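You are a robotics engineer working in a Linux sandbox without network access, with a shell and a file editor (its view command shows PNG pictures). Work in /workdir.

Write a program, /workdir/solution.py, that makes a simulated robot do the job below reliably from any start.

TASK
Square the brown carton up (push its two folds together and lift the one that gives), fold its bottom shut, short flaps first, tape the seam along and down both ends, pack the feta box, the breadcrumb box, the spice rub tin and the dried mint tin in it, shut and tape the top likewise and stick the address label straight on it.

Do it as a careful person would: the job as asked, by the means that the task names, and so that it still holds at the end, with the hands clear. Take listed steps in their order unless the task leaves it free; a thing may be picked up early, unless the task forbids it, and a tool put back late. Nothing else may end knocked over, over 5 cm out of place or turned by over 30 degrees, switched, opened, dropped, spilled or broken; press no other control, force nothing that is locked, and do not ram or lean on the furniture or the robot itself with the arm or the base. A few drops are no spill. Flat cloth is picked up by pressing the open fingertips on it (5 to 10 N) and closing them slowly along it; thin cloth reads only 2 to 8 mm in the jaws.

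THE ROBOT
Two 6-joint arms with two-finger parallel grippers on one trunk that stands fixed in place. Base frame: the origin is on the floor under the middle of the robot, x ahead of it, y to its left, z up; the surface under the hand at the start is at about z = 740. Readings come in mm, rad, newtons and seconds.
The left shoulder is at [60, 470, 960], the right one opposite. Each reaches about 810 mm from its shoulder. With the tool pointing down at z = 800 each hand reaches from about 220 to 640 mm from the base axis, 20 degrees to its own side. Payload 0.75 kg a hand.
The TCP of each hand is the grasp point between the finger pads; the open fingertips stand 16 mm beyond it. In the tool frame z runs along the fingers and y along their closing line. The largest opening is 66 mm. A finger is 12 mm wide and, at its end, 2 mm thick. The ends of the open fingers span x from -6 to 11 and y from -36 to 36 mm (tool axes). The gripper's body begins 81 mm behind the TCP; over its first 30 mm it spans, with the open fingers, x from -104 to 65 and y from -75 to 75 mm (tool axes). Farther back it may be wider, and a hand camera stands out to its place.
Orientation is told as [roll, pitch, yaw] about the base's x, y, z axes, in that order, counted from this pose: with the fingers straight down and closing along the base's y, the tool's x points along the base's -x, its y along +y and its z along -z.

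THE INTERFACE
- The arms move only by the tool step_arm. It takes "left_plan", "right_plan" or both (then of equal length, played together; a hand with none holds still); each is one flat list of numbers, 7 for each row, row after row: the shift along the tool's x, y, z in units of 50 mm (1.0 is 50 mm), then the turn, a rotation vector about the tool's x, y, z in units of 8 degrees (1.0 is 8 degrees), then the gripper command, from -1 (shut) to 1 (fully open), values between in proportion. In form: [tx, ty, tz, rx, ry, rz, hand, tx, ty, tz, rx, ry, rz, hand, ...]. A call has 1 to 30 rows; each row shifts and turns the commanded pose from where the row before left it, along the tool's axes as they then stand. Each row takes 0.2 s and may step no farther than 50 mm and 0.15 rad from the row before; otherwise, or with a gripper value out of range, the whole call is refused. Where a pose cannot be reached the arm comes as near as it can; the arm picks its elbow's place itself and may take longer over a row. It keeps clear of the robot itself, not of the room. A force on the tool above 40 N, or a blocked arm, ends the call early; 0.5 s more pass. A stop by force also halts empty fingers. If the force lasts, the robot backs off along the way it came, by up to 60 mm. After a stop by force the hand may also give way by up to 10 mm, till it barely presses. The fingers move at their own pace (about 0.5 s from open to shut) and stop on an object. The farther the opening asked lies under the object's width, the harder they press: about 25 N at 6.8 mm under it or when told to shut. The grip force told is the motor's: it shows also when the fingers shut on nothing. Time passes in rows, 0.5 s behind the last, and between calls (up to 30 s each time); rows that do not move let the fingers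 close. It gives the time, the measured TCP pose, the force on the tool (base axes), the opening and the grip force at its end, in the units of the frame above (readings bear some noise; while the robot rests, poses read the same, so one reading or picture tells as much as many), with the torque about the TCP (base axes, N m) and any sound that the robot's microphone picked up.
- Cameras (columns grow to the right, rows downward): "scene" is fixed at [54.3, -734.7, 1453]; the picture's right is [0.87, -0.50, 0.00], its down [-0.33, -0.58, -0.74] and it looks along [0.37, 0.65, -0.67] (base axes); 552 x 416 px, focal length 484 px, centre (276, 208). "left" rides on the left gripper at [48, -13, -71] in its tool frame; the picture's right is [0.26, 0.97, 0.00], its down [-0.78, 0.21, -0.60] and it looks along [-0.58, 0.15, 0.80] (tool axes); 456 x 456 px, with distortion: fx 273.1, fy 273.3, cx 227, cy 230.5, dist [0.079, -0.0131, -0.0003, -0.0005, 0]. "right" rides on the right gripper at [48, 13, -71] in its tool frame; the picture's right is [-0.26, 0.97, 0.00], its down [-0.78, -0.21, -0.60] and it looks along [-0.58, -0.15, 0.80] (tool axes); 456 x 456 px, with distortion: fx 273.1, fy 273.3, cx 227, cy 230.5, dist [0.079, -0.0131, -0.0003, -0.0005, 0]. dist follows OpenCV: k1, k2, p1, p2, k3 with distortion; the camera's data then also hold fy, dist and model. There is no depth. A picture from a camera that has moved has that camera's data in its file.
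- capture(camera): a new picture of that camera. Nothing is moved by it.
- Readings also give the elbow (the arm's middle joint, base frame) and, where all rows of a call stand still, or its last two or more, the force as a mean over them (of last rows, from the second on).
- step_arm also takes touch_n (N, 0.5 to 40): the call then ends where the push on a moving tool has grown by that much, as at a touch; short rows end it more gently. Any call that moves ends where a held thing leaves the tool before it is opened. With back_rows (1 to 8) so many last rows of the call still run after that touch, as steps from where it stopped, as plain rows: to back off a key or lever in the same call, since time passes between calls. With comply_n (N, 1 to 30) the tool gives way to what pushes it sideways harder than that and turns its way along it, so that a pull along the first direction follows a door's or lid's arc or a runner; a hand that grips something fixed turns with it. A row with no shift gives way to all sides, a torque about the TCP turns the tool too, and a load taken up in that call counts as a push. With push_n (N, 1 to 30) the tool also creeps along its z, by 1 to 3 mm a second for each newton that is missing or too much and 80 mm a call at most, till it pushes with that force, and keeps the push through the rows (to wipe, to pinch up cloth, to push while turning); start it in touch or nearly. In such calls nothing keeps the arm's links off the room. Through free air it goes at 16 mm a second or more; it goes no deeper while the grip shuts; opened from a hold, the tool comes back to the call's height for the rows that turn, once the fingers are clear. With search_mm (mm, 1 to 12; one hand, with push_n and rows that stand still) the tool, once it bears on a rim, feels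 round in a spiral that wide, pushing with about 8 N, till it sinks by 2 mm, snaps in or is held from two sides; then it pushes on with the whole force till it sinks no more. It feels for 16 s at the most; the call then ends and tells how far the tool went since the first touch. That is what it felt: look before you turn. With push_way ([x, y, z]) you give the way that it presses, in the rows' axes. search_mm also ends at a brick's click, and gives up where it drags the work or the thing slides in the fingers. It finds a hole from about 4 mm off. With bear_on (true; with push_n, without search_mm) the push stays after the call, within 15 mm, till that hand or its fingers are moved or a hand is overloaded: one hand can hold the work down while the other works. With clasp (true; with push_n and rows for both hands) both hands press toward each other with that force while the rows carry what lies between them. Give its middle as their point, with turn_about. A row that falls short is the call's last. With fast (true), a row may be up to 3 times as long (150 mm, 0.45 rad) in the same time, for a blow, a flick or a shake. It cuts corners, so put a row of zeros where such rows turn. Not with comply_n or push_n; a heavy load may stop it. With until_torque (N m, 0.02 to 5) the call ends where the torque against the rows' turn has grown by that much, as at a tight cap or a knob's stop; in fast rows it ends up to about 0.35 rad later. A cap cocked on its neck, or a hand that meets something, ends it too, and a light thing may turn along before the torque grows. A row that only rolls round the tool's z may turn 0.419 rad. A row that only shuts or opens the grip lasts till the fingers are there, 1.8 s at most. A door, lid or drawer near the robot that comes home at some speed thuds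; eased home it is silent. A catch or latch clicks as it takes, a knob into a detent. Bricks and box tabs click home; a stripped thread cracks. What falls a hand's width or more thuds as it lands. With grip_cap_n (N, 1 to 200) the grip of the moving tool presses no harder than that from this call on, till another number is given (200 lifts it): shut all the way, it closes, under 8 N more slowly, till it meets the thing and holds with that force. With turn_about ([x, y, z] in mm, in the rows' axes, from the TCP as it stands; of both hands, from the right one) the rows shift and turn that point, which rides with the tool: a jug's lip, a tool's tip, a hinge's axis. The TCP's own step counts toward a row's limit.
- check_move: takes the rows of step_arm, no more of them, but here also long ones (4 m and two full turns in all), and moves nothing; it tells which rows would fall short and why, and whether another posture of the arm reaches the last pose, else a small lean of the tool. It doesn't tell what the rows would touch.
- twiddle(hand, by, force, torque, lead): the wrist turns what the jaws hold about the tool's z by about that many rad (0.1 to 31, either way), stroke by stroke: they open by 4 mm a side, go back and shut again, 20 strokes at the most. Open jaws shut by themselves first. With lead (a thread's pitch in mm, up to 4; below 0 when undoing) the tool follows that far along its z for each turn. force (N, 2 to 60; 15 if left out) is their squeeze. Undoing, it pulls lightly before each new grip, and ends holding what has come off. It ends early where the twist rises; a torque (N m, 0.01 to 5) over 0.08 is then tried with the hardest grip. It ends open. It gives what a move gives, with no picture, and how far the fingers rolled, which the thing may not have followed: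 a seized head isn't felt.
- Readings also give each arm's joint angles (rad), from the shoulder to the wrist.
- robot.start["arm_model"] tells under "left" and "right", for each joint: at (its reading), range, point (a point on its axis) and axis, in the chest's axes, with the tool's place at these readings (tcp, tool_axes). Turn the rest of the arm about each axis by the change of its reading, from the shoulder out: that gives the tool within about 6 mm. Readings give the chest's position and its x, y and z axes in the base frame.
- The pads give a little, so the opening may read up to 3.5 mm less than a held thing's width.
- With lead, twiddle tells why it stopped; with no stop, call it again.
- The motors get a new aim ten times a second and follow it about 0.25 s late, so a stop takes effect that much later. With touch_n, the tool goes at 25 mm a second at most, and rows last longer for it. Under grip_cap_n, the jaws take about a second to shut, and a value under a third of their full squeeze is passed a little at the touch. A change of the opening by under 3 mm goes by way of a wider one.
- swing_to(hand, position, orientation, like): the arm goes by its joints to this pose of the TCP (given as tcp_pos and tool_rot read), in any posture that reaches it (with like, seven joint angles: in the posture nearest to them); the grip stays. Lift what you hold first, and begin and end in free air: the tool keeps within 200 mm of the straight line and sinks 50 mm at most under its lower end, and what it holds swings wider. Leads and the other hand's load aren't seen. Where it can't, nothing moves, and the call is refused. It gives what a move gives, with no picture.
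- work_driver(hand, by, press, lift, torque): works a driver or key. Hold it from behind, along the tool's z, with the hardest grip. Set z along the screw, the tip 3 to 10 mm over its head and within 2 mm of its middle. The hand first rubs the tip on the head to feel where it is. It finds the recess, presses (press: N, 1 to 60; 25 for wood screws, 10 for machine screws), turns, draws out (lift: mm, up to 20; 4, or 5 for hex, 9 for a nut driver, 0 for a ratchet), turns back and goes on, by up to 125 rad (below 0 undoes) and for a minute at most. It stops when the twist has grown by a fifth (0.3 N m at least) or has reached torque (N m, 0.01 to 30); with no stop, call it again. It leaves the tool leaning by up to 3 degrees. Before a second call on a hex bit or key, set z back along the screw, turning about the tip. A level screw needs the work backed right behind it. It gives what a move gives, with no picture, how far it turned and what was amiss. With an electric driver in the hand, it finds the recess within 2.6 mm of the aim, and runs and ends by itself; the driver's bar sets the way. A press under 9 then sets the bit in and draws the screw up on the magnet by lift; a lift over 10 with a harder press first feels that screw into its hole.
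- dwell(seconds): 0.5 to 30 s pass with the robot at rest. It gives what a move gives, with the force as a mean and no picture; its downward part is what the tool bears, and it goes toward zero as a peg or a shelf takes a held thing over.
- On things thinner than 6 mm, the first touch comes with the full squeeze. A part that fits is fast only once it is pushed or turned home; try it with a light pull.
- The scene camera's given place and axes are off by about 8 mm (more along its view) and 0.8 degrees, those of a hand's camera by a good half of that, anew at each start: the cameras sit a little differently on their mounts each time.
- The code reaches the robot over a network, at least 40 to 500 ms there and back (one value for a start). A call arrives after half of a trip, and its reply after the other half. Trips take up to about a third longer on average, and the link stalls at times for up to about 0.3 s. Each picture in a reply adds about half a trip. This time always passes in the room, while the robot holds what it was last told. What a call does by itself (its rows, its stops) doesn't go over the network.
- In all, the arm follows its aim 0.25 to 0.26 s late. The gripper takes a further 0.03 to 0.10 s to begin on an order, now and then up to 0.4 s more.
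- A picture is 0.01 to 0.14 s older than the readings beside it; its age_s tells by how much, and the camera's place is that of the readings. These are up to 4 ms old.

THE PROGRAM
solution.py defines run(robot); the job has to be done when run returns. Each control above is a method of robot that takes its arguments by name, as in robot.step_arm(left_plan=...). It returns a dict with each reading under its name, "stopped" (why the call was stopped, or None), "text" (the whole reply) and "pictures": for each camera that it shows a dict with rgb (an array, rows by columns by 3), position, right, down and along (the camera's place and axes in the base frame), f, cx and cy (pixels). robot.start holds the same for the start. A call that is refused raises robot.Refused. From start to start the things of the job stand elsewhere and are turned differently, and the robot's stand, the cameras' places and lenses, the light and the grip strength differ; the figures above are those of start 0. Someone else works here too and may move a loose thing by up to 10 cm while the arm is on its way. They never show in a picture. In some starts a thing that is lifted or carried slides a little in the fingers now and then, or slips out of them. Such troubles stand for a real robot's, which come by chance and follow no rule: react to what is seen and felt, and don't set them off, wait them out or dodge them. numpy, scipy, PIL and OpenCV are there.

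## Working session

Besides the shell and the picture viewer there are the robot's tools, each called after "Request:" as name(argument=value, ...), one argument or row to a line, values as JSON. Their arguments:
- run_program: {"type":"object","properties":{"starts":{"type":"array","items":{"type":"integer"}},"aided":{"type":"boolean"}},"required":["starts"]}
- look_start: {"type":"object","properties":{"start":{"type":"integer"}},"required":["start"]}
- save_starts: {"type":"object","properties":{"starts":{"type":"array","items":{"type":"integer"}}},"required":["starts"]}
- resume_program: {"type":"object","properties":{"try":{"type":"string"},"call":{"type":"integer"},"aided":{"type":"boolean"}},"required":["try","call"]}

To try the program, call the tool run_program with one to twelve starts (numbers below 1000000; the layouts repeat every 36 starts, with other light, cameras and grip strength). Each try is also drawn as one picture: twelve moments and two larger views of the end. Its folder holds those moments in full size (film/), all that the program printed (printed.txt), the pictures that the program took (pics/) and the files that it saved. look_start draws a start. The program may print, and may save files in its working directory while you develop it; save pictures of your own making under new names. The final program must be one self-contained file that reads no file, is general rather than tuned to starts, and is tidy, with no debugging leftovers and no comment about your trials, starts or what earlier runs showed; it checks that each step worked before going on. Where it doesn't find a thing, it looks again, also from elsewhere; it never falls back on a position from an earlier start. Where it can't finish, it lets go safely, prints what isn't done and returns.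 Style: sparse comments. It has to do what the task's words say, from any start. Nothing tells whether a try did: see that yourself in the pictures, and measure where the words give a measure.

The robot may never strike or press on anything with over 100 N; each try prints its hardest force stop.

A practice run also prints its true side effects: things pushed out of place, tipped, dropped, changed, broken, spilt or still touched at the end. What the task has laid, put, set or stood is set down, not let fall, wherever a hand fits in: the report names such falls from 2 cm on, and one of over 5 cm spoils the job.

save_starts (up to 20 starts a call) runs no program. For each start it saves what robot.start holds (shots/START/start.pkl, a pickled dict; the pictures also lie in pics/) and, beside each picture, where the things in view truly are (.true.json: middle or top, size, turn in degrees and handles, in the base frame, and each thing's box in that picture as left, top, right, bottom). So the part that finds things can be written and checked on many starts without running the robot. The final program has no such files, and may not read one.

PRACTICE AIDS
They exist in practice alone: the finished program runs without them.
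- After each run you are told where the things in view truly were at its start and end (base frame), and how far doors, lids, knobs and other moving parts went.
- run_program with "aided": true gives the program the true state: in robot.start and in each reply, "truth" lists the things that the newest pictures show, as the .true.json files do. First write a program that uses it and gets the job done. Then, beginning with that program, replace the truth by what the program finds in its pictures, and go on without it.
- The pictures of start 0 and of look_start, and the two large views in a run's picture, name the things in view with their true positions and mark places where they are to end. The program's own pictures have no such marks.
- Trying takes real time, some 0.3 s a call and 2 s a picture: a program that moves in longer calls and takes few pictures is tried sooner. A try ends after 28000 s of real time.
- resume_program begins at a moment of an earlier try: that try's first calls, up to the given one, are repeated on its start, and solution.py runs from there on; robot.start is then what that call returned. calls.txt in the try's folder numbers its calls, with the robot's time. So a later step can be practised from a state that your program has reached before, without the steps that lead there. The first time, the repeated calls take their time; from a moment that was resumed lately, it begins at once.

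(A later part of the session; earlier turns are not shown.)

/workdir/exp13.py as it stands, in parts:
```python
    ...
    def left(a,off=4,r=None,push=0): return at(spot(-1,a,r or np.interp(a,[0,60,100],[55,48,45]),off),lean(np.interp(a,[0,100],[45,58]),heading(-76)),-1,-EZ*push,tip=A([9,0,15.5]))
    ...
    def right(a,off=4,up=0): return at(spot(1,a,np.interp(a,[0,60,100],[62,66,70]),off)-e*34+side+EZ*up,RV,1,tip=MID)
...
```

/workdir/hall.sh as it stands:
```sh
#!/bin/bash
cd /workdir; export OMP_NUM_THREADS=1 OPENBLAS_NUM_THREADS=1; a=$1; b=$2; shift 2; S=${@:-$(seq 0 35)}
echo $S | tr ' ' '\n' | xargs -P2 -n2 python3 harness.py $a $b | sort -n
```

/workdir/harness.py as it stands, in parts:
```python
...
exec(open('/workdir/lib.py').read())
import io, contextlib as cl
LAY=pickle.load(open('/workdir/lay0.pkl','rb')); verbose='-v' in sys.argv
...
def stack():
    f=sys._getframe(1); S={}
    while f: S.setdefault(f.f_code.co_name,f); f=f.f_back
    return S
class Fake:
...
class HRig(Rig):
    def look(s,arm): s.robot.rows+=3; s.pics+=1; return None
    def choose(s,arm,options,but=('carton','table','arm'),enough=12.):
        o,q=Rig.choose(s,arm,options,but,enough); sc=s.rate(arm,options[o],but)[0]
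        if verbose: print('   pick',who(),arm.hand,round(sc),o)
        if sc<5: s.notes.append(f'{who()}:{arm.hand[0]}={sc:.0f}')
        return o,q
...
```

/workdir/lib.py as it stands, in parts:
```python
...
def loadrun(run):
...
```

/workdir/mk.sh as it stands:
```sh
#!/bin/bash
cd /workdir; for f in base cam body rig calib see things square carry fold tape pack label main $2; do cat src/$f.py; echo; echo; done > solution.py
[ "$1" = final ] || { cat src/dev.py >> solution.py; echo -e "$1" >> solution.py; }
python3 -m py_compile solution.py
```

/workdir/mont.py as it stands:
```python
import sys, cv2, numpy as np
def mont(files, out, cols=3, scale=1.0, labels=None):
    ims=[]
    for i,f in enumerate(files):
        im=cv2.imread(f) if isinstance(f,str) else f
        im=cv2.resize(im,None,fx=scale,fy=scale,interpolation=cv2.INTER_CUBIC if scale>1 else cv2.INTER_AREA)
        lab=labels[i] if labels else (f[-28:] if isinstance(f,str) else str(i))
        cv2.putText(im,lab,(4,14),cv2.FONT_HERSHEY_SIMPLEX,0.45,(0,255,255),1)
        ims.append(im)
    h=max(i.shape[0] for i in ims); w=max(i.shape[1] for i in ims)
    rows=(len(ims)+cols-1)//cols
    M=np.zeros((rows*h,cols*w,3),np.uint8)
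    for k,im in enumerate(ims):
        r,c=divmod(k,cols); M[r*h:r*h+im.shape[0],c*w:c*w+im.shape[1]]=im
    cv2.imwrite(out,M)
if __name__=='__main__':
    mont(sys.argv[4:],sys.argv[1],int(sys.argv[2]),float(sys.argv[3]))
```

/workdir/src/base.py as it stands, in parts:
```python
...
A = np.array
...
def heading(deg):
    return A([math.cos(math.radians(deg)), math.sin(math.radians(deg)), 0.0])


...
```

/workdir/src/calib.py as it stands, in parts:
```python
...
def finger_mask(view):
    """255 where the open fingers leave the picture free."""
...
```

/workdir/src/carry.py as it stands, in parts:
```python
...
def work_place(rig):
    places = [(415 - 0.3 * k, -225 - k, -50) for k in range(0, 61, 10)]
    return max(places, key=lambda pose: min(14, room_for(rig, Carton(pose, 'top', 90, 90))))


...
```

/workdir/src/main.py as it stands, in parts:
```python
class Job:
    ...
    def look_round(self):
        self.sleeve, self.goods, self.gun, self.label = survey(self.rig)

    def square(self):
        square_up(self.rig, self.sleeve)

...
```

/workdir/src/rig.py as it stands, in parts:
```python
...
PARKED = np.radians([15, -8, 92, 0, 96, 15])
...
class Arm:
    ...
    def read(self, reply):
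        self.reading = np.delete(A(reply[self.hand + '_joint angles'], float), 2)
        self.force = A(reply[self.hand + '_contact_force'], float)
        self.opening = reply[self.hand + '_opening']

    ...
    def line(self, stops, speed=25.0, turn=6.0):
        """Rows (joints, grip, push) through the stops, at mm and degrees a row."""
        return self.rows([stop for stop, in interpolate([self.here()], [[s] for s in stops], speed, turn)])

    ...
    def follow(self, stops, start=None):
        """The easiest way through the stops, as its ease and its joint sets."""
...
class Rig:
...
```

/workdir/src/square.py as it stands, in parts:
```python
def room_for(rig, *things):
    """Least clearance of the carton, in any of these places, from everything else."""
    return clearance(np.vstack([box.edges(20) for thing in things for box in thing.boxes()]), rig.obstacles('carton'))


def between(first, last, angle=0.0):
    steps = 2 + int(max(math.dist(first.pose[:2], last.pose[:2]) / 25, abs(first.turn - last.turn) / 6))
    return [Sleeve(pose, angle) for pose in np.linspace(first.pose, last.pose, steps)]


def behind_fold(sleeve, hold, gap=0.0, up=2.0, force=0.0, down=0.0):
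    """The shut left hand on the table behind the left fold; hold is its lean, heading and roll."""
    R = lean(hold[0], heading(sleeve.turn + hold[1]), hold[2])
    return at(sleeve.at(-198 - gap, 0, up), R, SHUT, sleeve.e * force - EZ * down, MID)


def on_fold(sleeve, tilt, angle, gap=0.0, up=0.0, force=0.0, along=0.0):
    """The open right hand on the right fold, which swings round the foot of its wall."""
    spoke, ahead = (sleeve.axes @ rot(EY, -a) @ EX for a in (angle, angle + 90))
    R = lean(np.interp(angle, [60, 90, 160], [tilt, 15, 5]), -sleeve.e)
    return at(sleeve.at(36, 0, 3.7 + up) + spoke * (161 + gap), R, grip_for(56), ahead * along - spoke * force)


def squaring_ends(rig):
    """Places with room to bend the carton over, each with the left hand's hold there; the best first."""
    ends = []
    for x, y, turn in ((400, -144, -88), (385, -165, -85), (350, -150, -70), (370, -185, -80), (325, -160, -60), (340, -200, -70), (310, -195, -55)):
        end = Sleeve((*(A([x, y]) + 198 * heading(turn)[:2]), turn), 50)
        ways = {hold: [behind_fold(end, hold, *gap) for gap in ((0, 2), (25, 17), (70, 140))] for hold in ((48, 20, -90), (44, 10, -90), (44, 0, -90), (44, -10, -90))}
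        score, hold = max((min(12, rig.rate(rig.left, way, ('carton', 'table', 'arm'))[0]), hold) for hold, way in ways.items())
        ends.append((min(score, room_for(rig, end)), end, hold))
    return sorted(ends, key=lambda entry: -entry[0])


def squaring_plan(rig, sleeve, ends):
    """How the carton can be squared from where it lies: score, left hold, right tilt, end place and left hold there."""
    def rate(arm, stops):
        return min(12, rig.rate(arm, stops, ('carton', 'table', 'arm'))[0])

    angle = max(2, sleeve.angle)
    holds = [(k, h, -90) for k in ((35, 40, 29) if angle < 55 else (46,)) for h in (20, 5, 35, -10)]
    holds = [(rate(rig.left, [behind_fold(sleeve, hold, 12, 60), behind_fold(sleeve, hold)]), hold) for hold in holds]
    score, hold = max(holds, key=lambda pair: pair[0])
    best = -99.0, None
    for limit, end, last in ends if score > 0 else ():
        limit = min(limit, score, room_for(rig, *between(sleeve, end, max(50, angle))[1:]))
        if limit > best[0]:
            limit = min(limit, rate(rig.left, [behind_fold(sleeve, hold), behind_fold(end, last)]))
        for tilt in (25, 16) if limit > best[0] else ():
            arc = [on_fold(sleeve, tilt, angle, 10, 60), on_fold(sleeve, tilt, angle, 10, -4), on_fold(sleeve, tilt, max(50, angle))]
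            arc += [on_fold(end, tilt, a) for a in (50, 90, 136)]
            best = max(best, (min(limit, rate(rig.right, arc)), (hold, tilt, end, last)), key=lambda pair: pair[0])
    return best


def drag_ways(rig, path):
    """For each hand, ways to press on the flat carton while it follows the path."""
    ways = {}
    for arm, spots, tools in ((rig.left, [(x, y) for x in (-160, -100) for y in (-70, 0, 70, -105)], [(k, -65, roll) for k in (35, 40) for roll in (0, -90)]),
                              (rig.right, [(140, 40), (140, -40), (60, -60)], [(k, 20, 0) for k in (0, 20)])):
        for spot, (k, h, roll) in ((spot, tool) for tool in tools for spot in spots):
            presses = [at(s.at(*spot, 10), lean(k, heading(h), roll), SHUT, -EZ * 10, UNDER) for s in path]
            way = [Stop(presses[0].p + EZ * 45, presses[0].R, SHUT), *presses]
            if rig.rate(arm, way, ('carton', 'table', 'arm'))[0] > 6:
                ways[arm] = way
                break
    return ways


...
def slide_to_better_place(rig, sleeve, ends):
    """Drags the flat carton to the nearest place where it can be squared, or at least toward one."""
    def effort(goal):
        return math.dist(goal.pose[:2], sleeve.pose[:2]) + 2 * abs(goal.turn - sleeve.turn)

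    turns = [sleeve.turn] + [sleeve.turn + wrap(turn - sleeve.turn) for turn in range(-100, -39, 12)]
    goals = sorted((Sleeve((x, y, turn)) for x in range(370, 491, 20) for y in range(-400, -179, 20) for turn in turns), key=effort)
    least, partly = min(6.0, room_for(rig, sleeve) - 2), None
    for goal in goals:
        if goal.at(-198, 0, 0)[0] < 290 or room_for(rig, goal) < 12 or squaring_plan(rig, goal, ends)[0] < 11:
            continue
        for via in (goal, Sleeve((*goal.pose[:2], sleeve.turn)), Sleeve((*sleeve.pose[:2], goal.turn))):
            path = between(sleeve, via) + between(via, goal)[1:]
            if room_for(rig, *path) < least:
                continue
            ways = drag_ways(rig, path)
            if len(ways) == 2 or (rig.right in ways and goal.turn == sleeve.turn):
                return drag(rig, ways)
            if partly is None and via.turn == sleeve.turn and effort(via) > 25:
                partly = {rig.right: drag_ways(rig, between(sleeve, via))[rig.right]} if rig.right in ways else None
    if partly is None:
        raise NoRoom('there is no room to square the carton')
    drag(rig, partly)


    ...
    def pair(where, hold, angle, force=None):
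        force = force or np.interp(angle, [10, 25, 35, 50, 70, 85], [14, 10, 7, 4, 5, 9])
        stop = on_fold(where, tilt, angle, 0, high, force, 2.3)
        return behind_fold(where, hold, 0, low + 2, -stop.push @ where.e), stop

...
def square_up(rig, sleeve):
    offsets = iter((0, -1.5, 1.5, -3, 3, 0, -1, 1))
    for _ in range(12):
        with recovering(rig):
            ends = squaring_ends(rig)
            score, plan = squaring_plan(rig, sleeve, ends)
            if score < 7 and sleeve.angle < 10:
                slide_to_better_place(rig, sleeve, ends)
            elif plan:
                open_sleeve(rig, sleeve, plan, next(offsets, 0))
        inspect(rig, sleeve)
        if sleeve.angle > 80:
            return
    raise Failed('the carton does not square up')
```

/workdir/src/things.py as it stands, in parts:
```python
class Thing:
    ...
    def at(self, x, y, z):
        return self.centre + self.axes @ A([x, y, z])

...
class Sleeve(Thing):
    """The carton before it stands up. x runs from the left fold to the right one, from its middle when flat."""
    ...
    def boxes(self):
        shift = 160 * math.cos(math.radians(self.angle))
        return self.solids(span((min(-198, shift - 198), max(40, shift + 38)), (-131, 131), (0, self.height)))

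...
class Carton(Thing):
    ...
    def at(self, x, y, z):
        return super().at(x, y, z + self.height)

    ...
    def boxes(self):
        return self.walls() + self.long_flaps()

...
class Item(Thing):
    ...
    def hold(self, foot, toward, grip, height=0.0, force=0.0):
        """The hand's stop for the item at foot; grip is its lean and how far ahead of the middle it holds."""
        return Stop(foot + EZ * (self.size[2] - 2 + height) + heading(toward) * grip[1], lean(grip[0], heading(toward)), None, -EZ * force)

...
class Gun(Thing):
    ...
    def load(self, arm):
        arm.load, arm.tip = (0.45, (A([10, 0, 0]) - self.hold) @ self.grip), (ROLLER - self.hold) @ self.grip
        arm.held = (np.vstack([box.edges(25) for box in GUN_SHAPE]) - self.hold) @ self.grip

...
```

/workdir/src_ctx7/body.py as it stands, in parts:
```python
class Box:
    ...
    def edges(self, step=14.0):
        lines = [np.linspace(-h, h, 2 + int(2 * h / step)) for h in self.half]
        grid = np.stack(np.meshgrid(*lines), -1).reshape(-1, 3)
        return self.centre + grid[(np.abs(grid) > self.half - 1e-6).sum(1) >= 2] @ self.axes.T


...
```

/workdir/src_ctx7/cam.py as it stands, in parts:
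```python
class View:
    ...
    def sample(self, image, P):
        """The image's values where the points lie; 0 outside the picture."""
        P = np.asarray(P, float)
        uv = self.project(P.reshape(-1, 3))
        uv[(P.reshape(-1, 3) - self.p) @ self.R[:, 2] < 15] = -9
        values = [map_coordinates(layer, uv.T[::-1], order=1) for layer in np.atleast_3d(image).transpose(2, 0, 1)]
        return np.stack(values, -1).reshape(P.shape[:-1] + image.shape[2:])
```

```bash
cd /workdir && ./mk.sh 'LAST=1' && cat > /tmp/ends.py <<'E'
exec(open('/workdir/lib.py').read())
start=pickle.load(open('/workdir/shots/0/start.pkl','rb'))
class F: start=start
rig=Rig(F()); rig.left.goal=PARKED; rig.right.goal=PARKED
for turn in (-90,-75,-60,-45):
  print('turn',turn)
  for y in (-110,-130,-150,-170,-190):
    row=[]
    for x in (300,330,360,390,420):
        end = Sleeve((*(A([x, y]) + 198 * heading(turn)[:2]), turn), 50)
        best=max((rig.left.follow([behind_fold(end, hold, *gap) for gap in ((0, 2), (25, 17), (70, 140))])[0],hold[:2]) for hold in [(k,h,-90) for k in (44,50) for h in (-10,5,20,30)])
        r=rig.right.follow([on_fold(end,25,a) for a in (50,90,136)])[0]
        row.append(f'{x}:{best[0]:3.0f}{best[1]} r{r:3.0f}'.ljust(24))
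    print(y,*row)
E
python3 /tmp/ends.py; grep -n "ends\b" src_ctx7/*.py | head; head -30 lib.py
```

```text
turn -90
-110 300: 16(44, -10) r 39    330: 16(50, 5) r 44      360: 14(44, 5) r 46      390: 11(50, 5) r 48      420: 11(44, 20) r 50    
-130 300: 13(44, -10) r 40    330: 14(50, 5) r 43      360: 12(50, 5) r 45      390:  9(44, 20) r 48     420:  8(50, 20) r 50    
-150 300: 13(44, 5) r 41      330: 11(50, 5) r 43      360:  8(50, 5) r 45      390:  8(44, 30) r 47     420:  5(50, 20) r 50    
-170 300: 11(50, 5) r 41      330:  8(50, 5) r 43      360:  7(44, 30) r 45     390:  5(50, 20) r 47     420:  2(50, 30) r 49    
-190 300:  7(44, 30) r 40     330:  5(44, 20) r 43     360:  4(50, 20) r 45     390:  0(50, 30) r 47     420:-99(50, 30) r 49    
turn -75
-110 300: 18(50, 30) r 46     330: 16(50, -10) r 49    360: 14(44, -10) r 50    390: 11(50, -10) r 45    420: 11(44, 5) r 40     
-130 300: 16(44, 30) r 46     330: 14(50, 30) r 47     360: 13(50, 30) r 49     390: 11(50, 30) r 44     420:  8(50, 30) r 39    
-150 300: 13(50, 30) r 43     330: 11(50, -10) r 45    360:  9(50, 30) r 47     390:  8(44, 20) r 44     420:  5(50, 5) r 39     
-170 300: 11(44, 20) r 41     330:  9(44, 20) r 43     360:  7(44, 5) r 45      390:  5(50, 5) r 43      420:  1(50, 20) r 38    
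-190 300:  8(50, 20) r 39     330:  6(50, 20) r 41     360:  3(50, 5) r 43      390:  0(50, 20) r 42     420:-99(50, 30) r 37    
turn -60
-110 300: 18(44, 20) r 43     330: 16(44, 20) r 38     360: 15(44, 20) r 32     390: 13(50, 20) r 25     420: 11(50, 20) r 17    
-130 300: 15(44, 20) r 43     330: 13(44, 20) r 38     360: 12(50, 20) r 32     390: 10(50, 20) r 25     420:  7(44, -10) r 16   
-150 300: 11(50, 20) r 42     330: 10(50, 20) r 37     360:  8(50, 20) r 32     390:  8(44, 5) r 25      420:  5(50, -10) r 16   
-170 300: 11(44, 5) r 40      330:  9(44, 5) r 37      360:  7(44, -10) r 31    390:  5(50, 5) r 24      420:  1(50, 5) r 15     
-190 300:  8(50, 5) r 38      330:  6(50, 5) r 36      360:  3(50, 5) r 30      390:  0(50, 5) r 23      420:-99(50, 30) r 14    
turn -45
-110 300: 18(44, 5) r 25      330: 16(44, 5) r 16      360: 15(44, 5) r-99      390: 13(50, 5) r-99      420: 11(50, 5) r-99     
-130 300: 15(44, 5) r 25      330: 13(44, 5) r 17      360: 12(50, 5) r-99      390: 10(50, 5) r-99      420:  7(50, 5) r-99     
-150 300: 11(50, 5) r 26      330: 10(50, 5) r 17      360:  9(44, -10) r-99    390:  8(44, -10) r-99    420:  4(44, -10) r-99   
-170 300: 11(44, -10) r 26    330:  9(44, -10) r 17    360:  6(44, -10) r-99    390:  5(50, -10) r-99    420:  1(50, -10) r-99   
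-190 300:  8(50, -10) r 26    330:  6(50, -10) r 17    360:  3(50, -10) r-99    390:  0(50, -10) r-99    420:-99(50, 30) r-99    
src_ctx7/body.py:19:    ends = A([x, y, z], float)
src_ctx7/body.py:20:    return Box(ends.mean(1), np.eye(3), np.abs(ends[:, 1] - ends[:, 0]))
src_ctx7/job.py:390:    """Bends both long flaps outward, to let a hand in."""
src_ctx7/job_old.py:390:    """Bends both long flaps outward, to let a hand in."""
import os, pickle, sys
for f in 'base cam body rig calib see things square carry fold tape pack label main dev'.split():
    if os.path.exists(f'/workdir/src/{f}.py'): exec(compile(open(f'/workdir/src/{f}.py').read(),f'/workdir/src/{f}.py','exec'))
from mont import mont
np.set_printoptions(suppress=True, linewidth=170, precision=2)
import glob
def rundir(run): return sorted(glob.glob(f'/workdir/runs/{run}*'))[0]
def mkarm(d):
    a=Arm.__new__(Arm); a.stand=np.zeros(3); a.tip=TIP; a.__dict__.update(d); return a
def loadrun(run):
    L=pickle.load(open(rundir(run)+'/log.pkl','rb')); V=[]; last=L['log'][-1][4]
    arms={h:mkarm(last[h]) for h in SIDE}
    for e in L['views']:
        v=View.__new__(View); v.__dict__.update(e['view']); v.n=e['n']; v.who=e.get('who'); v.cam=e['cam']; v.truth={t['name']:t for t in e['truth'] or []}; v.arms={h:mkarm(e['arms'][h]) for h in SIDE}
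        for h in SIDE: v.arms[h].offset=arms[h].offset; v.arms[h].stand=arms[h].stand
        if v.cam!='scene': v.arm=arms[v.cam]; v.p,v.R=v.arm.camera(v.shot)
        V.append(v)
    return L['log'],V,arms
def bgr(v): return cv2.cvtColor(v.rgb,cv2.COLOR_RGB2BGR)
def draw(im,v,P,col=(0,255,0),closed=True,k=1):
    P=A(P,float); Q=np.vstack([np.linspace(a,b,8) for a,b in zip(P,np.roll(P,-1,0))][:None if closed else -1])
    if (((Q-v.p)@v.R[:,2])<10).any(): return
    cv2.polylines(im,[(((v.project(Q)+.5)*k-.5)*16).astype(np.int32)],False,col,1,cv2.LINE_AA,4)
def outline(t):
    s=A(t['size']); c=A(t['centre'])
    if 'tin' in t['name']: a=np.linspace(0,2*np.pi,24); P=np.column_stack([np.cos(a)*s[0]/2,np.sin(a)*s[0]/2,np.full(24,s[2]/2)])
    else: P=A([[-1,-1,1],[1,-1,1],[1,1,1],[-1,1,1]])*s/2
    return P@rot(EZ,t['yaw']).T+c
def flat_outline(T):
    t=T['brown carton']; return A([[-115,-131,10],[275,-131,10],[275,131,10],[-115,131,10]])@rot(EZ,t['yaw']).T+t['centre']
```

```bash
cd /workdir && python3 - <<'E'
import re
s=open('src/square.py').read()
s=s.replace("""    for x, y, turn in ((400, -144, -88), (385, -165, -85), (350, -150, -70), (370, -185, -80), (325, -160, -60), (340, -200, -70), (310, -195, -55)):""",
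"""    for x, y, turn in ((405, -122, -86), (375, -135, -80), (395, -148, -80), (340, -150, -72), (350, -172, -75), (315, -175, -65), (305, -198, -62)):""")
s=s.replace("""((48, 20, -90), (44, 10, -90), (44, 0, -90), (44, -10, -90))}""","""itertools.product((44, 50), (5, 20, -10), [-90])}""")
s=s.replace("""max((min(12, rig.rate(rig.left, way, ('carton', 'table', 'arm'))[0]), hold) for hold, way in ways.items())""",
"""max(((spare(rig, rig.left, way), hold) for hold, way in ways.items()), key=lambda pair: pair[0])""")
s=s.replace('''    def rate(arm, stops):
        return min(12, rig.rate(arm, stops, ('carton', 'table', 'arm'))[0])

''','')
s=s.replace("rate(rig.left, [","spare(rig, rig.left, [").replace("rate(rig.right, arc)","spare(rig, rig.right, arc)")
s=s.replace("if rig.rate(arm, way, ('carton', 'table', 'arm'))[0] > 6:","if spare(rig, arm, way) > 5:")
s=s.replace('''def between(''','''def spare(rig, arm, stops):
    return min(9.0, rig.rate(arm, stops, ('carton', 'table', 'arm'))[0])


def between(''')
s=s.replace("squaring_plan(rig, goal, ends)[0] < 11","squaring_plan(rig, goal, ends)[0] < min(8, ends[0][0])")
s=s.replace("if score < 7 and sleeve.angle < 10:","if score < min(5, ends[0][0] - 2) and sleeve.angle < 10:")
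open('src/square.py','w').write(s)
E
time ./hall.sh 1 3 25 3 5 7 11 15 16 19 26 29 32 33 34 0
```

```text
0 ok t=176 p=11 cpu=4 drag2[-13  14  42] (40,35)/16>[ 340 -150](44,20) clasp_and_turn:r=1 open_sleeve:l:breadc=3 Trouble: the right arm cannot reach [ 548. -337.  904.]
3 ok t=170 p=11 cpu=2 drag2[-16  -9  25] (35,20)/25>[ 405 -122](50,5) clasp_and_turn:r=-5 open_sleeve:l:spice =3 clasp_and_turn:r:tape g=-5 Trouble: the right arm cannot reach [ 548. -337.  904.]
5 ok t=145 p=11 cpu=2 drag2[-20  -2   0] (35,5)/16>[ 405 -122](50,5) open_sleeve:r:tape g=1 Trouble: the right arm finds no room to work
7 ok t=130 p=9 cpu=1 (35,20)/25>[ 405 -122](50,5) open_sleeve:r:tape g=3 Trouble: the right arm finds no room to work
11 FAILED the carton does not square up t=227 p=27 cpu=64 drag1[-73 -82   0] drag1[-20 -20   0] drag1[20 20  0] drag1[-20 -20   0] drag1[20 20  0] drag1[-20 -20   0] drag1[20 20  0] drag1[-20 -20   0] drag1[20 20  0] drag1[-20 -20   0] drag1[20 20  0] drag1[-20 -20   0]
15 FAILED the carton does not square up t=73 p=27 cpu=20 Trouble: there is no room to square the carton
16 FAILED the carton does not square up t=73 p=27 cpu=4 Trouble: there is no room to square the carton
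19 ok t=151 p=9 cpu=1 (40,35)/25>[ 405 -122](50,5) clasp_and_turn:r=1 Trouble: the right arm cannot reach [ 548. -337.  904.]
25 ok t=151 p=9 cpu=1 (35,20)/16>[ 405 -122](50,5) clasp_and_turn:r=1 open_sleeve:r:tape g=1 Trouble: the right arm cannot reach [ 548. -337.  904.]
26 ok t=168 p=11 cpu=2 drag1[-19  49   0] (40,35)/16>[ 375 -135](44,5) clasp_and_turn:r=1 Trouble: the right arm cannot reach [ 548. -337.  904.]
29 FAILED the carton does not square up t=115 p=27 cpu=14 Trouble: there is no room to square the carton
32 ok t=131 p=9 cpu=1 (35,20)/16>[ 340 -150](44,20) open_sleeve:l=4 open_sleeve:r:tape g=1 Trouble: the right arm finds no room to work
33 ok t=134 p=9 cpu=1 (35,35)/25>[ 315 -175](44,5) Trouble: the right arm finds no room to work
34 FAILED the carton does not square up t=73 p=27 cpu=10 Trouble: there is no room to square the carton
real	1m28.307s
user	2m6.422s
sys	0m1.578s
```

```bash
cd /workdir && grep -n "def clasp_and_turn" -A52 src_ctx7/job.py | head -120; grep -n "WORK\b\|WORK =" src_ctx7/job.py exp2[0-7].py | head -20
```

```text
37:def clasp_and_turn(rig, path, lift, squeeze, across, skew=0.0):
38-    """Carries the carton by its end walls along (middle of the hold, turn, roll, left hand's dip, right hand's tilt)."""
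39-    left, right = rig.left, rig.right
40-
41-    def left_stop(frame, option, gap=0.0, force=squeeze):
42-        middle, turn, roll, dip, _ = frame
43-        e = heading(turn)
44-        R = rot(EZ, option[1]) @ rot(np.cross(EZ, e), dip * option[2]) @ rot(e, roll + option[0]) @ lean(90, e)
45-        return at(middle - e * (118.5 + gap + 5 * abs(R[:, 0] @ e)) - rot(e, roll) @ EZ * skew, R, SHUT, e * force, MID)
46-
47-    def right_stop(frame, option, gap=0.0, force=squeeze):
48-        middle, turn, roll, _, tilt = frame
49-        e = heading(turn)
50-        R = rot(e, roll + across) @ lean(90 - tilt, -e, option)
51-        return at(middle + e * (118.5 + gap + 5 * abs(R[:, 0] @ e)), R, grip_for(62), -e * force, MID)
52-
53-    def above(frame, by):
54-        return (frame[0] + EZ * by, *frame[1:])
55-
56-    keys = [path[0], above(path[0], lift[0]), *path[1:-1], above(path[-1], lift[1]), above(path[-1], 10)]
57-    frames = [tuple(x + (y - x) * t for x, y in zip(a, b)) for a, b in zip(keys, keys[1:])
58-              for t in np.linspace(0, 1, 2 + int(max(abs(b[1] - a[1]), abs(b[2] - a[2])) / 9))[1:]]
59-    picks = {}
60-    lefts = [(r, yaw, k) for yaw in (0, -15, 15) for k in (1, 0.6) for r in (0, 90, 180, -90)]
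61-    for arm, stop, options in ((left, left_stop, lefts), (right, right_stop, (0, 180))):
62-        ways = {o: [stop(above(path[0], 50), o, 30, 0), stop(path[0], o, 15, 0), *[stop(f, o) for f in frames],
63-                    stop(path[-1], o, 25, 0)] for o in options}
64-        picks[arm], q = rig.choose(arm, ways, ('carton', 'arm'))
65-        rig.travel(arm, q, ways[picks[arm]][0].grip)
66-
67-    def pair(frame, gap=0.0, force=squeeze):
68-        return left_stop(frame, picks[left], gap, force), right_stop(frame, picks[right], gap, force)
69-
70-    rig.both([pair(path[0], 15, 0)], 20)
71-    rig.settle(left, right, tolerance=2.5)
72-    rig.both([pair(path[0], 0, 2), pair(path[0])], 5)
73-    rig.both([pair(f) for f in frames], 15)
74-    with contextlib.suppress(Stopped):
75-        rig.both([pair(path[-1], 0, squeeze * 0.7), pair(above(path[-1], -2), 0, 4)], 4)
76-    rig.both([pair(path[-1], 14, 0)], 4)
77-    rig.both([pair(above(path[-1], 30), 35, 0)])
78-
79-
80-def stand_up(rig, tube, goal):
81-    start, end = tube.centre + EZ * 113.5, goal.at(0, 30, -46.5)
82-    middle = (start + end) / 2 * [1, 1, 0] + EZ * (TABLE + 205)
83-    path = [(start, tube.turn, 0, 24, 10), (middle, (tube.turn + goal.turn) / 2, -50, 0, 15), (end, goal.turn, -90, 10, 26)]
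84-    clasp_and_turn(rig, path, (70, 30), 12, 90, 6)
85-    rig.world['carton'] = goal.boxes()
86-
87-
88-def turn_over(rig, box, goal):
89-    start, end = box.at(0, 0, -70), goal.at(0, 0, -23)
```

```bash
cd /workdir && python3 harness.py 1 3 25 5 -v 2>&1 | head -60
```

```text
   pick survey right 16 (0, 35, 0)
   pick survey right 45 (0, 25, 0)
   pick survey right 45 (0, -10, 0)
   pick open_sleeve left 9 0
   pick open_sleeve right 45 0
   pick square_up right 52 (28, 22.752722871019657, 0)
   pick square_up left 31 (48, -65.55964746382755, 0)
   pick clasp_and_turn left 22 (0, 0, 1)
   pick clasp_and_turn right 1 180
Trouble: the right arm cannot reach [ 548. -337.  904.]
   pick stand_up right 59 (28, 34.611142184530394, 0)
   pick stand_up left 45 (38, -62.942447089158684, 0)
25 ok t=151 p=9 cpu=1 (35,20)/16>[ 405 -122](50,5) clasp_and_turn:r=1 open_sleeve:r:tape g=1
   pick survey right 16 (0, 35, 0)
   pick survey right 45 (0, 25, 0)
   pick survey right 45 (0, -10, 0)
   pick drag left 12 0
   pick drag right 36 0
   pick square_up right 23 (28, 36.119340849479755, 0)
   pick square_up left 37 (28, -61.090816348852165, 0)
   pick open_sleeve left 9 0
   pick open_sleeve right 26 0
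   pick square_up right 52 (28, 22.752722871019657, 0)
   pick square_up left 31 (48, -65.55964746382755, 0)
   pick clasp_and_turn left 22 (0, 0, 1)
Trouble: the right arm finds no room to work
   pick stand_up right 59 (28, 34.611142184530394, 0)
   pick stand_up left 45 (38, -62.942447089158684, 0)
5 ok t=145 p=11 cpu=2 drag2[-20  -2   0] (35,5)/16>[ 405 -122](50,5) open_sleeve:r:tape g=1
```

```bash
cd /workdir && grep -n "stand_up(\|Carton(" exp1[4-9].py exp2*.py | head -20; cat > /tmp/su.py <<'E'
exec(open('/workdir/lib.py').read())
log,V,arms=loadrun('038')
for e in log:
    if e[1]=='step_arm':
        o=e[3]; print(e[0], np.round(o['left_tcp_pos']), np.round(o['right_tcp_pos']), np.degrees(np.delete(o['right_joint angles'],2)).round(), e[5] if len(e)>5 else '')
E
python3 /tmp/su.py | head -30
```

```text
exp17.py:3:    L,Rr=rig.left,rig.right; tell=teller(rig); W=rig.world; gun=world_from_truth(rig); rig.world=W; box=Carton(*rig.mem['box'])
exp18.py:3:    left,right=L,Rr=rig.left,rig.right; tell=teller(rig); box=Carton(*rig.mem['box']); start=0
exp19.py:3:    L,Rr=rig.left,rig.right; box=Carton(*rig.mem['box']); tp=Taper(box); t2=gun_teller(rig,tp); tp.correct(-23.6,8.3)
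exp21.py:3:    L,Rr=rig.left,rig.right; box=Carton(*rig.mem['box']); tp=Taper(box); tp.correct(-23.6,8.3)
exp22.py:3:    L,Rr=rig.left,rig.right; box=Carton(*rig.mem['box']); tp=Taper(box); tp.correct(-23.6,8.3); t2=gun_teller(rig,tp)
exp23.py:4:    L,Rr=rig.left,rig.right; box=Carton(*rig.mem['box']); gun=true_gun(rig); t2=gun_teller(rig,gun,box); tell=teller(rig)
exp23.py:12:    goal=Carton([415,-225],-50,'top')
exp24.py:3:    L,Rr=rig.left,rig.right; box=Carton(*rig.mem['box']); gun=Gun((442,-570),0); t2=gun_teller(rig,gun,box); tell=teller(rig)
exp24.py:15:    goal=Carton([415,-225],-50,'top')
exp25.py:5:    L,Rr=rig.left,rig.right; box=Carton(*rig.mem['box']); gun=true_gun(rig); tell=teller(rig)
exp25.py:18:    goal=Carton([415,-225],-50,'top')
exp26.py:55:    L,Rr=rig.left,rig.right; box=Carton(*rig.mem['box']); gun=true_gun(rig); rig.tell=tell=teller(rig); lay=False
exp26.py:58:        goal=Carton([415,-225],-50,'top')
67 [426. -72. 900.] [ 397. -462.  979.] [  -3.   -1.  107.    8.   75. -103.] 
68 [425. -72. 900.] [ 402. -384.  891.] [-18.  36. 116.  72.  96. -65.] 
69 [426. -85. 849.] [ 397. -368.  842.] [-16.  44. 116.  73.  93. -73.] 
70 [427. -86. 855.] [ 397. -368.  841.] [-16.  45. 116.  73.  93. -73.] 
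71 [428. -87. 859.] [ 399. -368.  845.] [-16.  44. 116.  73.  94. -72.] 
72 [ 432. -100.  860.] [ 401. -357.  846.] [-14.  43. 116.  76.  93. -73.] 
73 [362. -94. 868.] [ 509. -308.  866.] [  4.  59.  50.  44. 111.  53.] 
74 [356. -84. 861.] [ 519. -316.  857.] [  3.  63.  44.  45. 114.  54.] 
75 [341. -68. 890.] [ 534. -330.  885.] [  2.  65.  33.  47. 120.  60.] 
77 [342. -81. 976.] [ 534. -330.  885.] [  2.  65.  33.  47. 120.  60.] 
78 [342. -82. 980.] [ 528. -325.  973.] [  3.  34.  65.  36.  94. -78.] 
79 [353. -96. 975.] [ 517. -311.  973.] [  5.  31.  69.  36.  91. -78.] 
80 [354. -98. 979.] [ 516. -310.  973.] [  5.  31.  70.  36.  91. -78.] 
81 [354. -98. 988.] [ 516. -311.  973.] [  5.  31.  70.  36.  91. -78.] 
82 [352. -97. 986.] [ 516. -310.  973.] [  5.  31.  70.  36.  91. -78.] 
83 [ 388. -140.  934.] [ 478. -266.  920.] [ 11.  28.  85.  39.  78. -84.] 
84 [ 387. -136.  915.] [ 478. -267.  919.] [ 11.  28.  85.  39.  78. -84.] 
85 [ 386. -136.  915.] [ 470. -301.  957.] [ 16.  25.  76.  15.  90. -75.] 
86 [ 387. -136.  915.] [ 471. -300.  905.] [ 20.  25.  85.   6.  75. -73.] 
88 [ 387. -136.  915.] [ 462. -294.  942.] [ 17.  25.  79.  15.  87. -75.] 
89 [ 387. -135.  915.] [ 476. -308. 1000.] [ 15.  25.  68.  15.  98. -73.] 
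91 [ 386. -135.  915.] [ 293. -275. 1034.] [  15.   -8.  114.   40.   86. -110.] 
92 [ 390. -133.  914.] [ 354. -215.  925.] [  21.   14.  109.   46.   71. -120.] 
93 [339. -76. 975.] [ 354. -214.  925.] [  21.   14.  109.   46.   71. -120.] 
94 [ 467. -100. 1035.] [ 353. -214.  925.] [  21.   14.  109.   46.   71. -120.] 
95 [ 399. -152.  911.] [ 350. -220.  911.] [  21.   16.  109.   44.   71. -120.] 
97 [ 415. -142.  974.] [ 340. -229.  972.] [  20.    7.  109.   43.   76. -115.] 
98 [ 403. -128. 1015.] [ 399. -299. 1010.] [   8.   12.   94.   39.   92. -115.] 
```

```bash
cd /workdir && python3 - <<'E'
s=open('src/square.py').read()
s=s.replace("((405, -122, -86), (375, -135, -80),","((410, -60, -86), (405, -92, -86), (405, -122, -86), (375, -135, -80),")
open('src/square.py','w').write(s)
E
cat > harness_extra.py <<'E'
if os.environ.get('WP'):
    work_place=lambda rig: tuple(map(float,os.environ['WP'].split(',')))
E
sed -i 's/if sc<5: s.notes/if sc<float(os.environ.get("SC",5)): s.notes/' harness.py
export OMP_NUM_THREADS=1 OPENBLAS_NUM_THREADS=1; time (for wp in 415,-225,-50 400,-215,-50 390,-225,-55 400,-235,-58 380,-210,-50 400,-200,-55; do echo $wp; done | xargs -P2 -I{} sh -c 'echo {} $(SC=10 WP={} python3 harness.py 2 10 25 | cut -c1-1500)')
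```

```text
400,-215,-50 25 FAILED the tape gun is not in sight t=372 p=17 cpu=3 clasp_and_turn:r=7 crease_short_flap:r=9 crease_short_flap:r=8
415,-225,-50 25 FAILED the tape gun is not in sight t=374 p=17 cpu=3 clasp_and_turn:r=1 crease_short_flap:r=9 crease_short_flap:r=8 Trouble: the right arm cannot reach [ 548. -337. 904.]
390,-225,-55 25 FAILED the tape gun is not in sight t=371 p=17 cpu=2 crease_short_flap:r=9 crease_short_flap:r=8
400,-235,-58 25 FAILED the tape gun is not in sight t=371 p=17 cpu=2 crease_short_flap:r=9 crease_short_flap:r=8 pin_aside:l=5
380,-210,-50 25 FAILED the tape gun is not in sight t=374 p=17 cpu=2 crease_short_flap:r=9 crease_short_flap:r=8
400,-200,-55 25 FAILED the tape gun is not in sight t=377 p=17 cpu=3 crease_short_flap:r=9 crease_short_flap:r=8/workdir/src/rig.py:188: UserWarning: Gimbal lock detected. Setting third angle to zero since it is not possible to uniquely determine all angles.
  reply = getattr(self.robot, name)(**args)
/workdir/src/rig.py:188: UserWarning: Gimbal lock detected. Setting third angle to zero since it is not possible to uniquely determine all angles.
  reply = getattr(self.robot, name)(**args)
/workdir/src/rig.py:188: UserWarning: Gimbal lock detected. Setting third angle to zero since it is not possible to uniquely determine all angles.
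  reply = getattr(self.robot, name)(**args)
/workdir/src/rig.py:188: UserWarning: Gimbal lock detected. Setting third angle to zero since it is not possible to uniquely determine all angles.
  reply = getattr(self.robot, name)(**args)
/workdir/src/rig.py:188: UserWarning: Gimbal lock detected. Setting third angle to zero since it is not possible to uniquely determine all angles.
  reply = getattr(self.robot, name)(**args)
/workdir/src/rig.py:188: UserWarning: Gimbal lock detected. Setting third angle to zero since it is not possible to uniquely determine all angles.
  reply = getattr(self.robot, name)(**args)

real	0m8.999s
user	0m17.001s
sys	0m0.499s
```

```bash
cd /workdir && sed -i 's/s.pics+=1; return None/s.pics+=1; return 1/; s/^import io, contextlib as cl/import io, warnings, contextlib as cl; warnings.simplefilter("ignore")/' harness.py
export OMP_NUM_THREADS=1 OPENBLAS_NUM_THREADS=1; time (for wp in 415,-225,-50 400,-215,-50 390,-225,-55 400,-235,-58 380,-210,-50 400,-200,-55; do echo $wp; done | xargs -P2 -I{} sh -c 'echo {} $(SC=10 WP={} python3 harness.py 2 10 25 | cut -c1-1500)')
```

```text
400,-215,-50 25 ok t=1014 p=74 cpu=7 clasp_and_turn:r=7 crease_short_flap:r=9 crease_short_flap:r=8 clasp_and_turn:r=6 spread_long_flaps:l=7 set_down:r=2 crease_short_flap:r=8 aim_gun:r=9
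415,-225,-50 25 ok t=1010 p=74 cpu=7 clasp_and_turn:r=1 crease_short_flap:r=9 crease_short_flap:r=8 clasp_and_turn:r=4 spread_long_flaps:l=7 set_down:r=2 crease_short_flap:r=8 aim_gun:r=10 Trouble: the right arm cannot reach [ 548. -337. 904.]
390,-225,-55 25 ok t=1013 p=74 cpu=7 crease_short_flap:r=9 crease_short_flap:r=8 clasp_and_turn:r=9 spread_long_flaps:l=7 set_down:r=2 crease_short_flap:r=8 aim_gun:r=8 lay_label:l=9
400,-235,-58 25 ok t=1009 p=74 cpu=9 crease_short_flap:r=9 crease_short_flap:r=8 pin_aside:l=5 clasp_and_turn:r=8 spread_long_flaps:l=7 set_down:r=2 crease_short_flap:r=8 aim_gun:r=8 pin_aside:l=5 lay_label:l=4
380,-210,-50 25 ok t=1014 p=74 cpu=7 crease_short_flap:r=9 crease_short_flap:r=8 clasp_and_turn:r=9 spread_long_flaps:l=7 set_down:r=2 crease_short_flap:r=8 aim_gun:r=8
400,-200,-55 25 ok t=1028 p=74 cpu=8 crease_short_flap:r=9 crease_short_flap:r=8 clasp_and_turn:r=10 spread_long_flaps:l=7 set_down:r=2 crease_short_flap:r=8 aim_gun:r=7 lay_label:l=7
real	0m25.374s
user	0m46.287s
sys	0m0.651s
```

```bash
cd /workdir && sed -i 's/places = \[(415 - 0.3 \* k, -225 - k, -50) for k in range(0, 61, 10)\]/places = [(394 - 0.3 * k, -215 - k, -52 + k \/ 20) for k in range(0, 71, 10)]/' src/carry.py && cat > /tmp/dbg.py <<'E'
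import sys; L0=[int(a) for a in sys.argv[1:]]; sys.argv=['h','0','0']
exec(open('/workdir/harness.py').read())
import matplotlib; matplotlib.use('Agg'); import matplotlib.pyplot as plt
fig,axs=plt.subplots(1,len(L0),figsize=(4*len(L0),8))
for s,ax in zip(L0,np.atleast_1d(axs)):
    L=dict(LAY[s]); robot=Fake(); rig=HRig(robot); rig.notes=[]; rig.bad={}; rig.pics=0; job=Job(rig); job.look_round(); sl=job.sleeve
    ends=squaring_ends(rig); print(s,[(round(sc),tuple(e.at(-198,0,0)[:2].round().astype(int).tolist())) for sc,e,h in ends], 'room',round(room_for(rig,sl)), squaring_plan(rig,sl,ends)[0])
    for n,bs in list(rig.world.items())+[('end',ends[0][1].boxes())]:
        for b in bs:
            P=b.edges(); P=P[P[:,2]<900]; h=cv2.convexHull(P[:,:2].astype(np.float32))[:,0]; h=np.vstack([h,h[:1]]); ax.plot(-h[:,1]*0+h[:,0],h[:,1])
    ax.set_aspect('equal'); ax.set_title(str(s)); ax.grid(); ax.set_xlim(200,750); ax.set_ylim(-750,300)
plt.tight_layout(); plt.savefig('/workdir/v/lay.png',dpi=70)
E
python3 /tmp/dbg.py 11 15 16 29 34
```

```text
Traceback (most recent call last):
  File "/tmp/dbg.py", line 3, in <module>
    import matplotlib; matplotlib.use('Agg'); import matplotlib.pyplot as plt
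    ^^^^^^^^^^^^^^^^^
ModuleNotFoundError: No module named 'matplotlib'
```

```bash
cd /workdir && cat > dbg_lay.py <<'E'
import sys; L0=[int(a) for a in sys.argv[1:]]; sys.argv=['h','0','0']
exec(open('/workdir/harness.py').read())
ims=[]
for s in L0:
    im=np.full((700,370,3),255,np.uint8); f=lambda P:np.column_stack([(P[:,0]-200)/1.5,(300-P[:,1])/1.5]).astype(np.int32)
    for y in range(-700,301,100): cv2.line(im,(0,int((300-y)/1.5)),(370,int((300-y)/1.5)),(220,220,220)); cv2.putText(im,str(y),(0,int((300-y)/1.5)),0,.35,(0,0,0))
    for x in range(300,701,100): cv2.line(im,(int((x-200)/1.5),0),(int((x-200)/1.5),700),(220,220,220))
    L=dict(LAY[s]); robot=Fake(); rig=HRig(robot); rig.notes=[]; rig.bad={}; rig.pics=0; job=Job(rig); job.look_round(); sl=job.sleeve
    ends=squaring_ends(rig); print(s,[(round(sc),*e.at(-198,0,0)[:2].round().astype(int).tolist()) for sc,e,h in ends], 'room',round(room_for(rig,sl)), squaring_plan(rig,sl,ends)[0])
    for n,bs in list(rig.world.items())+[('end',ends[0][1].boxes())]:
        for b in bs:
            P=b.edges(); P=P[P[:,2]<900]; h=cv2.convexHull(P[:,:2].astype(np.float32))[:,0]; cv2.polylines(im,[f(h)],True,(0,0,255) if n=='end' else (0,0,0),1,cv2.LINE_AA)
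    cv2.putText(im,str(s),(170,15),0,.5,(0,0,0)); ims.append(im)
cv2.imwrite('/workdir/v/lay.png',np.hstack(ims))
E
python3 dbg_lay.py 11 15 16 29 34
```

```text
11 [(8, 315, -175), (7, 350, -172), (6, 305, -198), (6, 340, -150), (-3, 395, -148), (-9, 405, -92), (-11, 405, -122), (-15, 375, -135), (-15, 410, -60)] room 4 -99.0
15 [(8, 315, -175), (7, 350, -172), (2, 305, -198), (1, 340, -150), (-5, 395, -148), (-6, 405, -122), (-9, 405, -92), (-14, 410, -60), (-15, 375, -135)] room 17 -99.0
16 [(0, 395, -148), (0, 350, -172), (0, 315, -175), (0, 305, -198), (-7, 405, -122), (-8, 340, -150), (-8, 375, -135), (-13, 405, -92), (-17, 410, -60)] room 2 -99.0
29 [(8, 315, -175), (6, 305, -198), (4, 340, -150), (0, 350, -172), (-9, 410, -60), (-11, 405, -122), (-11, 395, -148), (-12, 405, -92), (-14, 375, -135)] room 6 -99.0
34 [(0, 405, -122), (0, 375, -135), (0, 395, -148), (0, 340, -150), (0, 305, -198), (-7, 405, -92), (-7, 410, -60), (-8, 350, -172), (-8, 315, -175)] room 0 -99.0
```

View /workdir/v/lay.png

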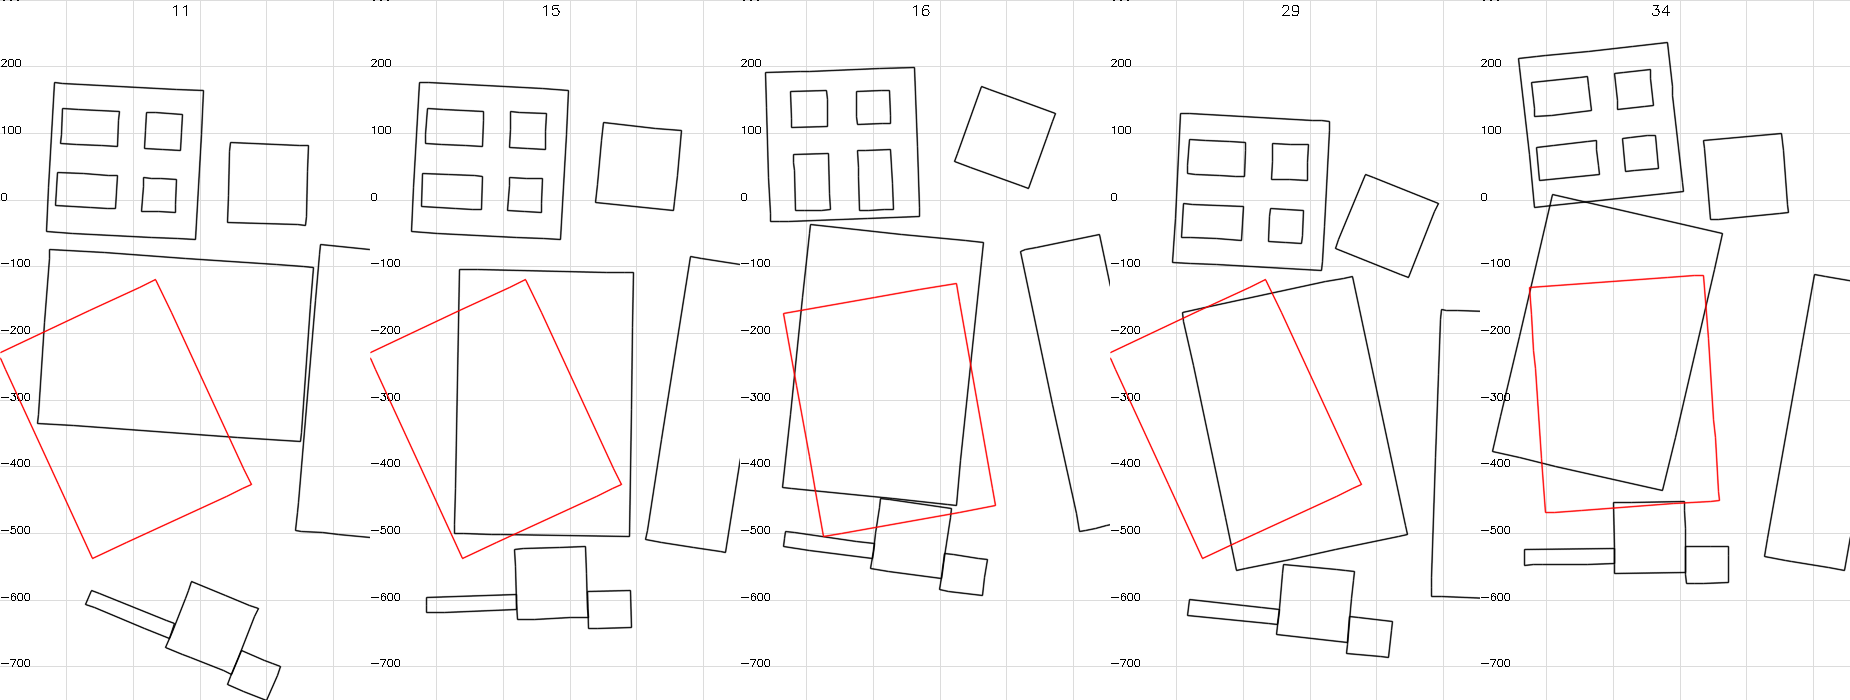

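```bash
cd /workdir && cat > /tmp/tab.py <<'E'
exec(open('/workdir/lib.py').read())
ims=[]
for s in (29,16,11,15):
    log,V,arms=loadrun(f'059_start{s}')
    g=np.stack(np.meshgrid(np.arange(100,800,2.),np.arange(200,-950,-2.)),-1); P=np.dstack([g,np.full(g.shape[:2],740.)])
    acc=np.zeros(g.shape[:2]+(3,)); best=np.zeros(g.shape[:2])
    for v in V:
        if v.cam=='scene': continue
        c=v.sample(v.rgb.astype(np.float32),P); m=v.sample(finger_mask(v).astype(np.float32),P)>250
        w=m*((v.p[2]-740)/np.linalg.norm(P-v.p,axis=2))**2
        acc[w>best]=c[w>best]; best=np.maximum(best,w)
    im=cv2.cvtColor(acc.astype(np.uint8),cv2.COLOR_RGB2BGR)
    for y in range(-900,201,100): cv2.putText(im,str(y),(0,int((200-y)/2)),0,.35,(0,255,0))
    for x in range(200,801,100): cv2.line(im,((x-100)//2,0),((x-100)//2,575),(0,255,0))
    ims.append(im)
cv2.imwrite('v/a.png',np.hstack(ims))
E
python3 /tmp/tab.py
```

```text
(no output)
```

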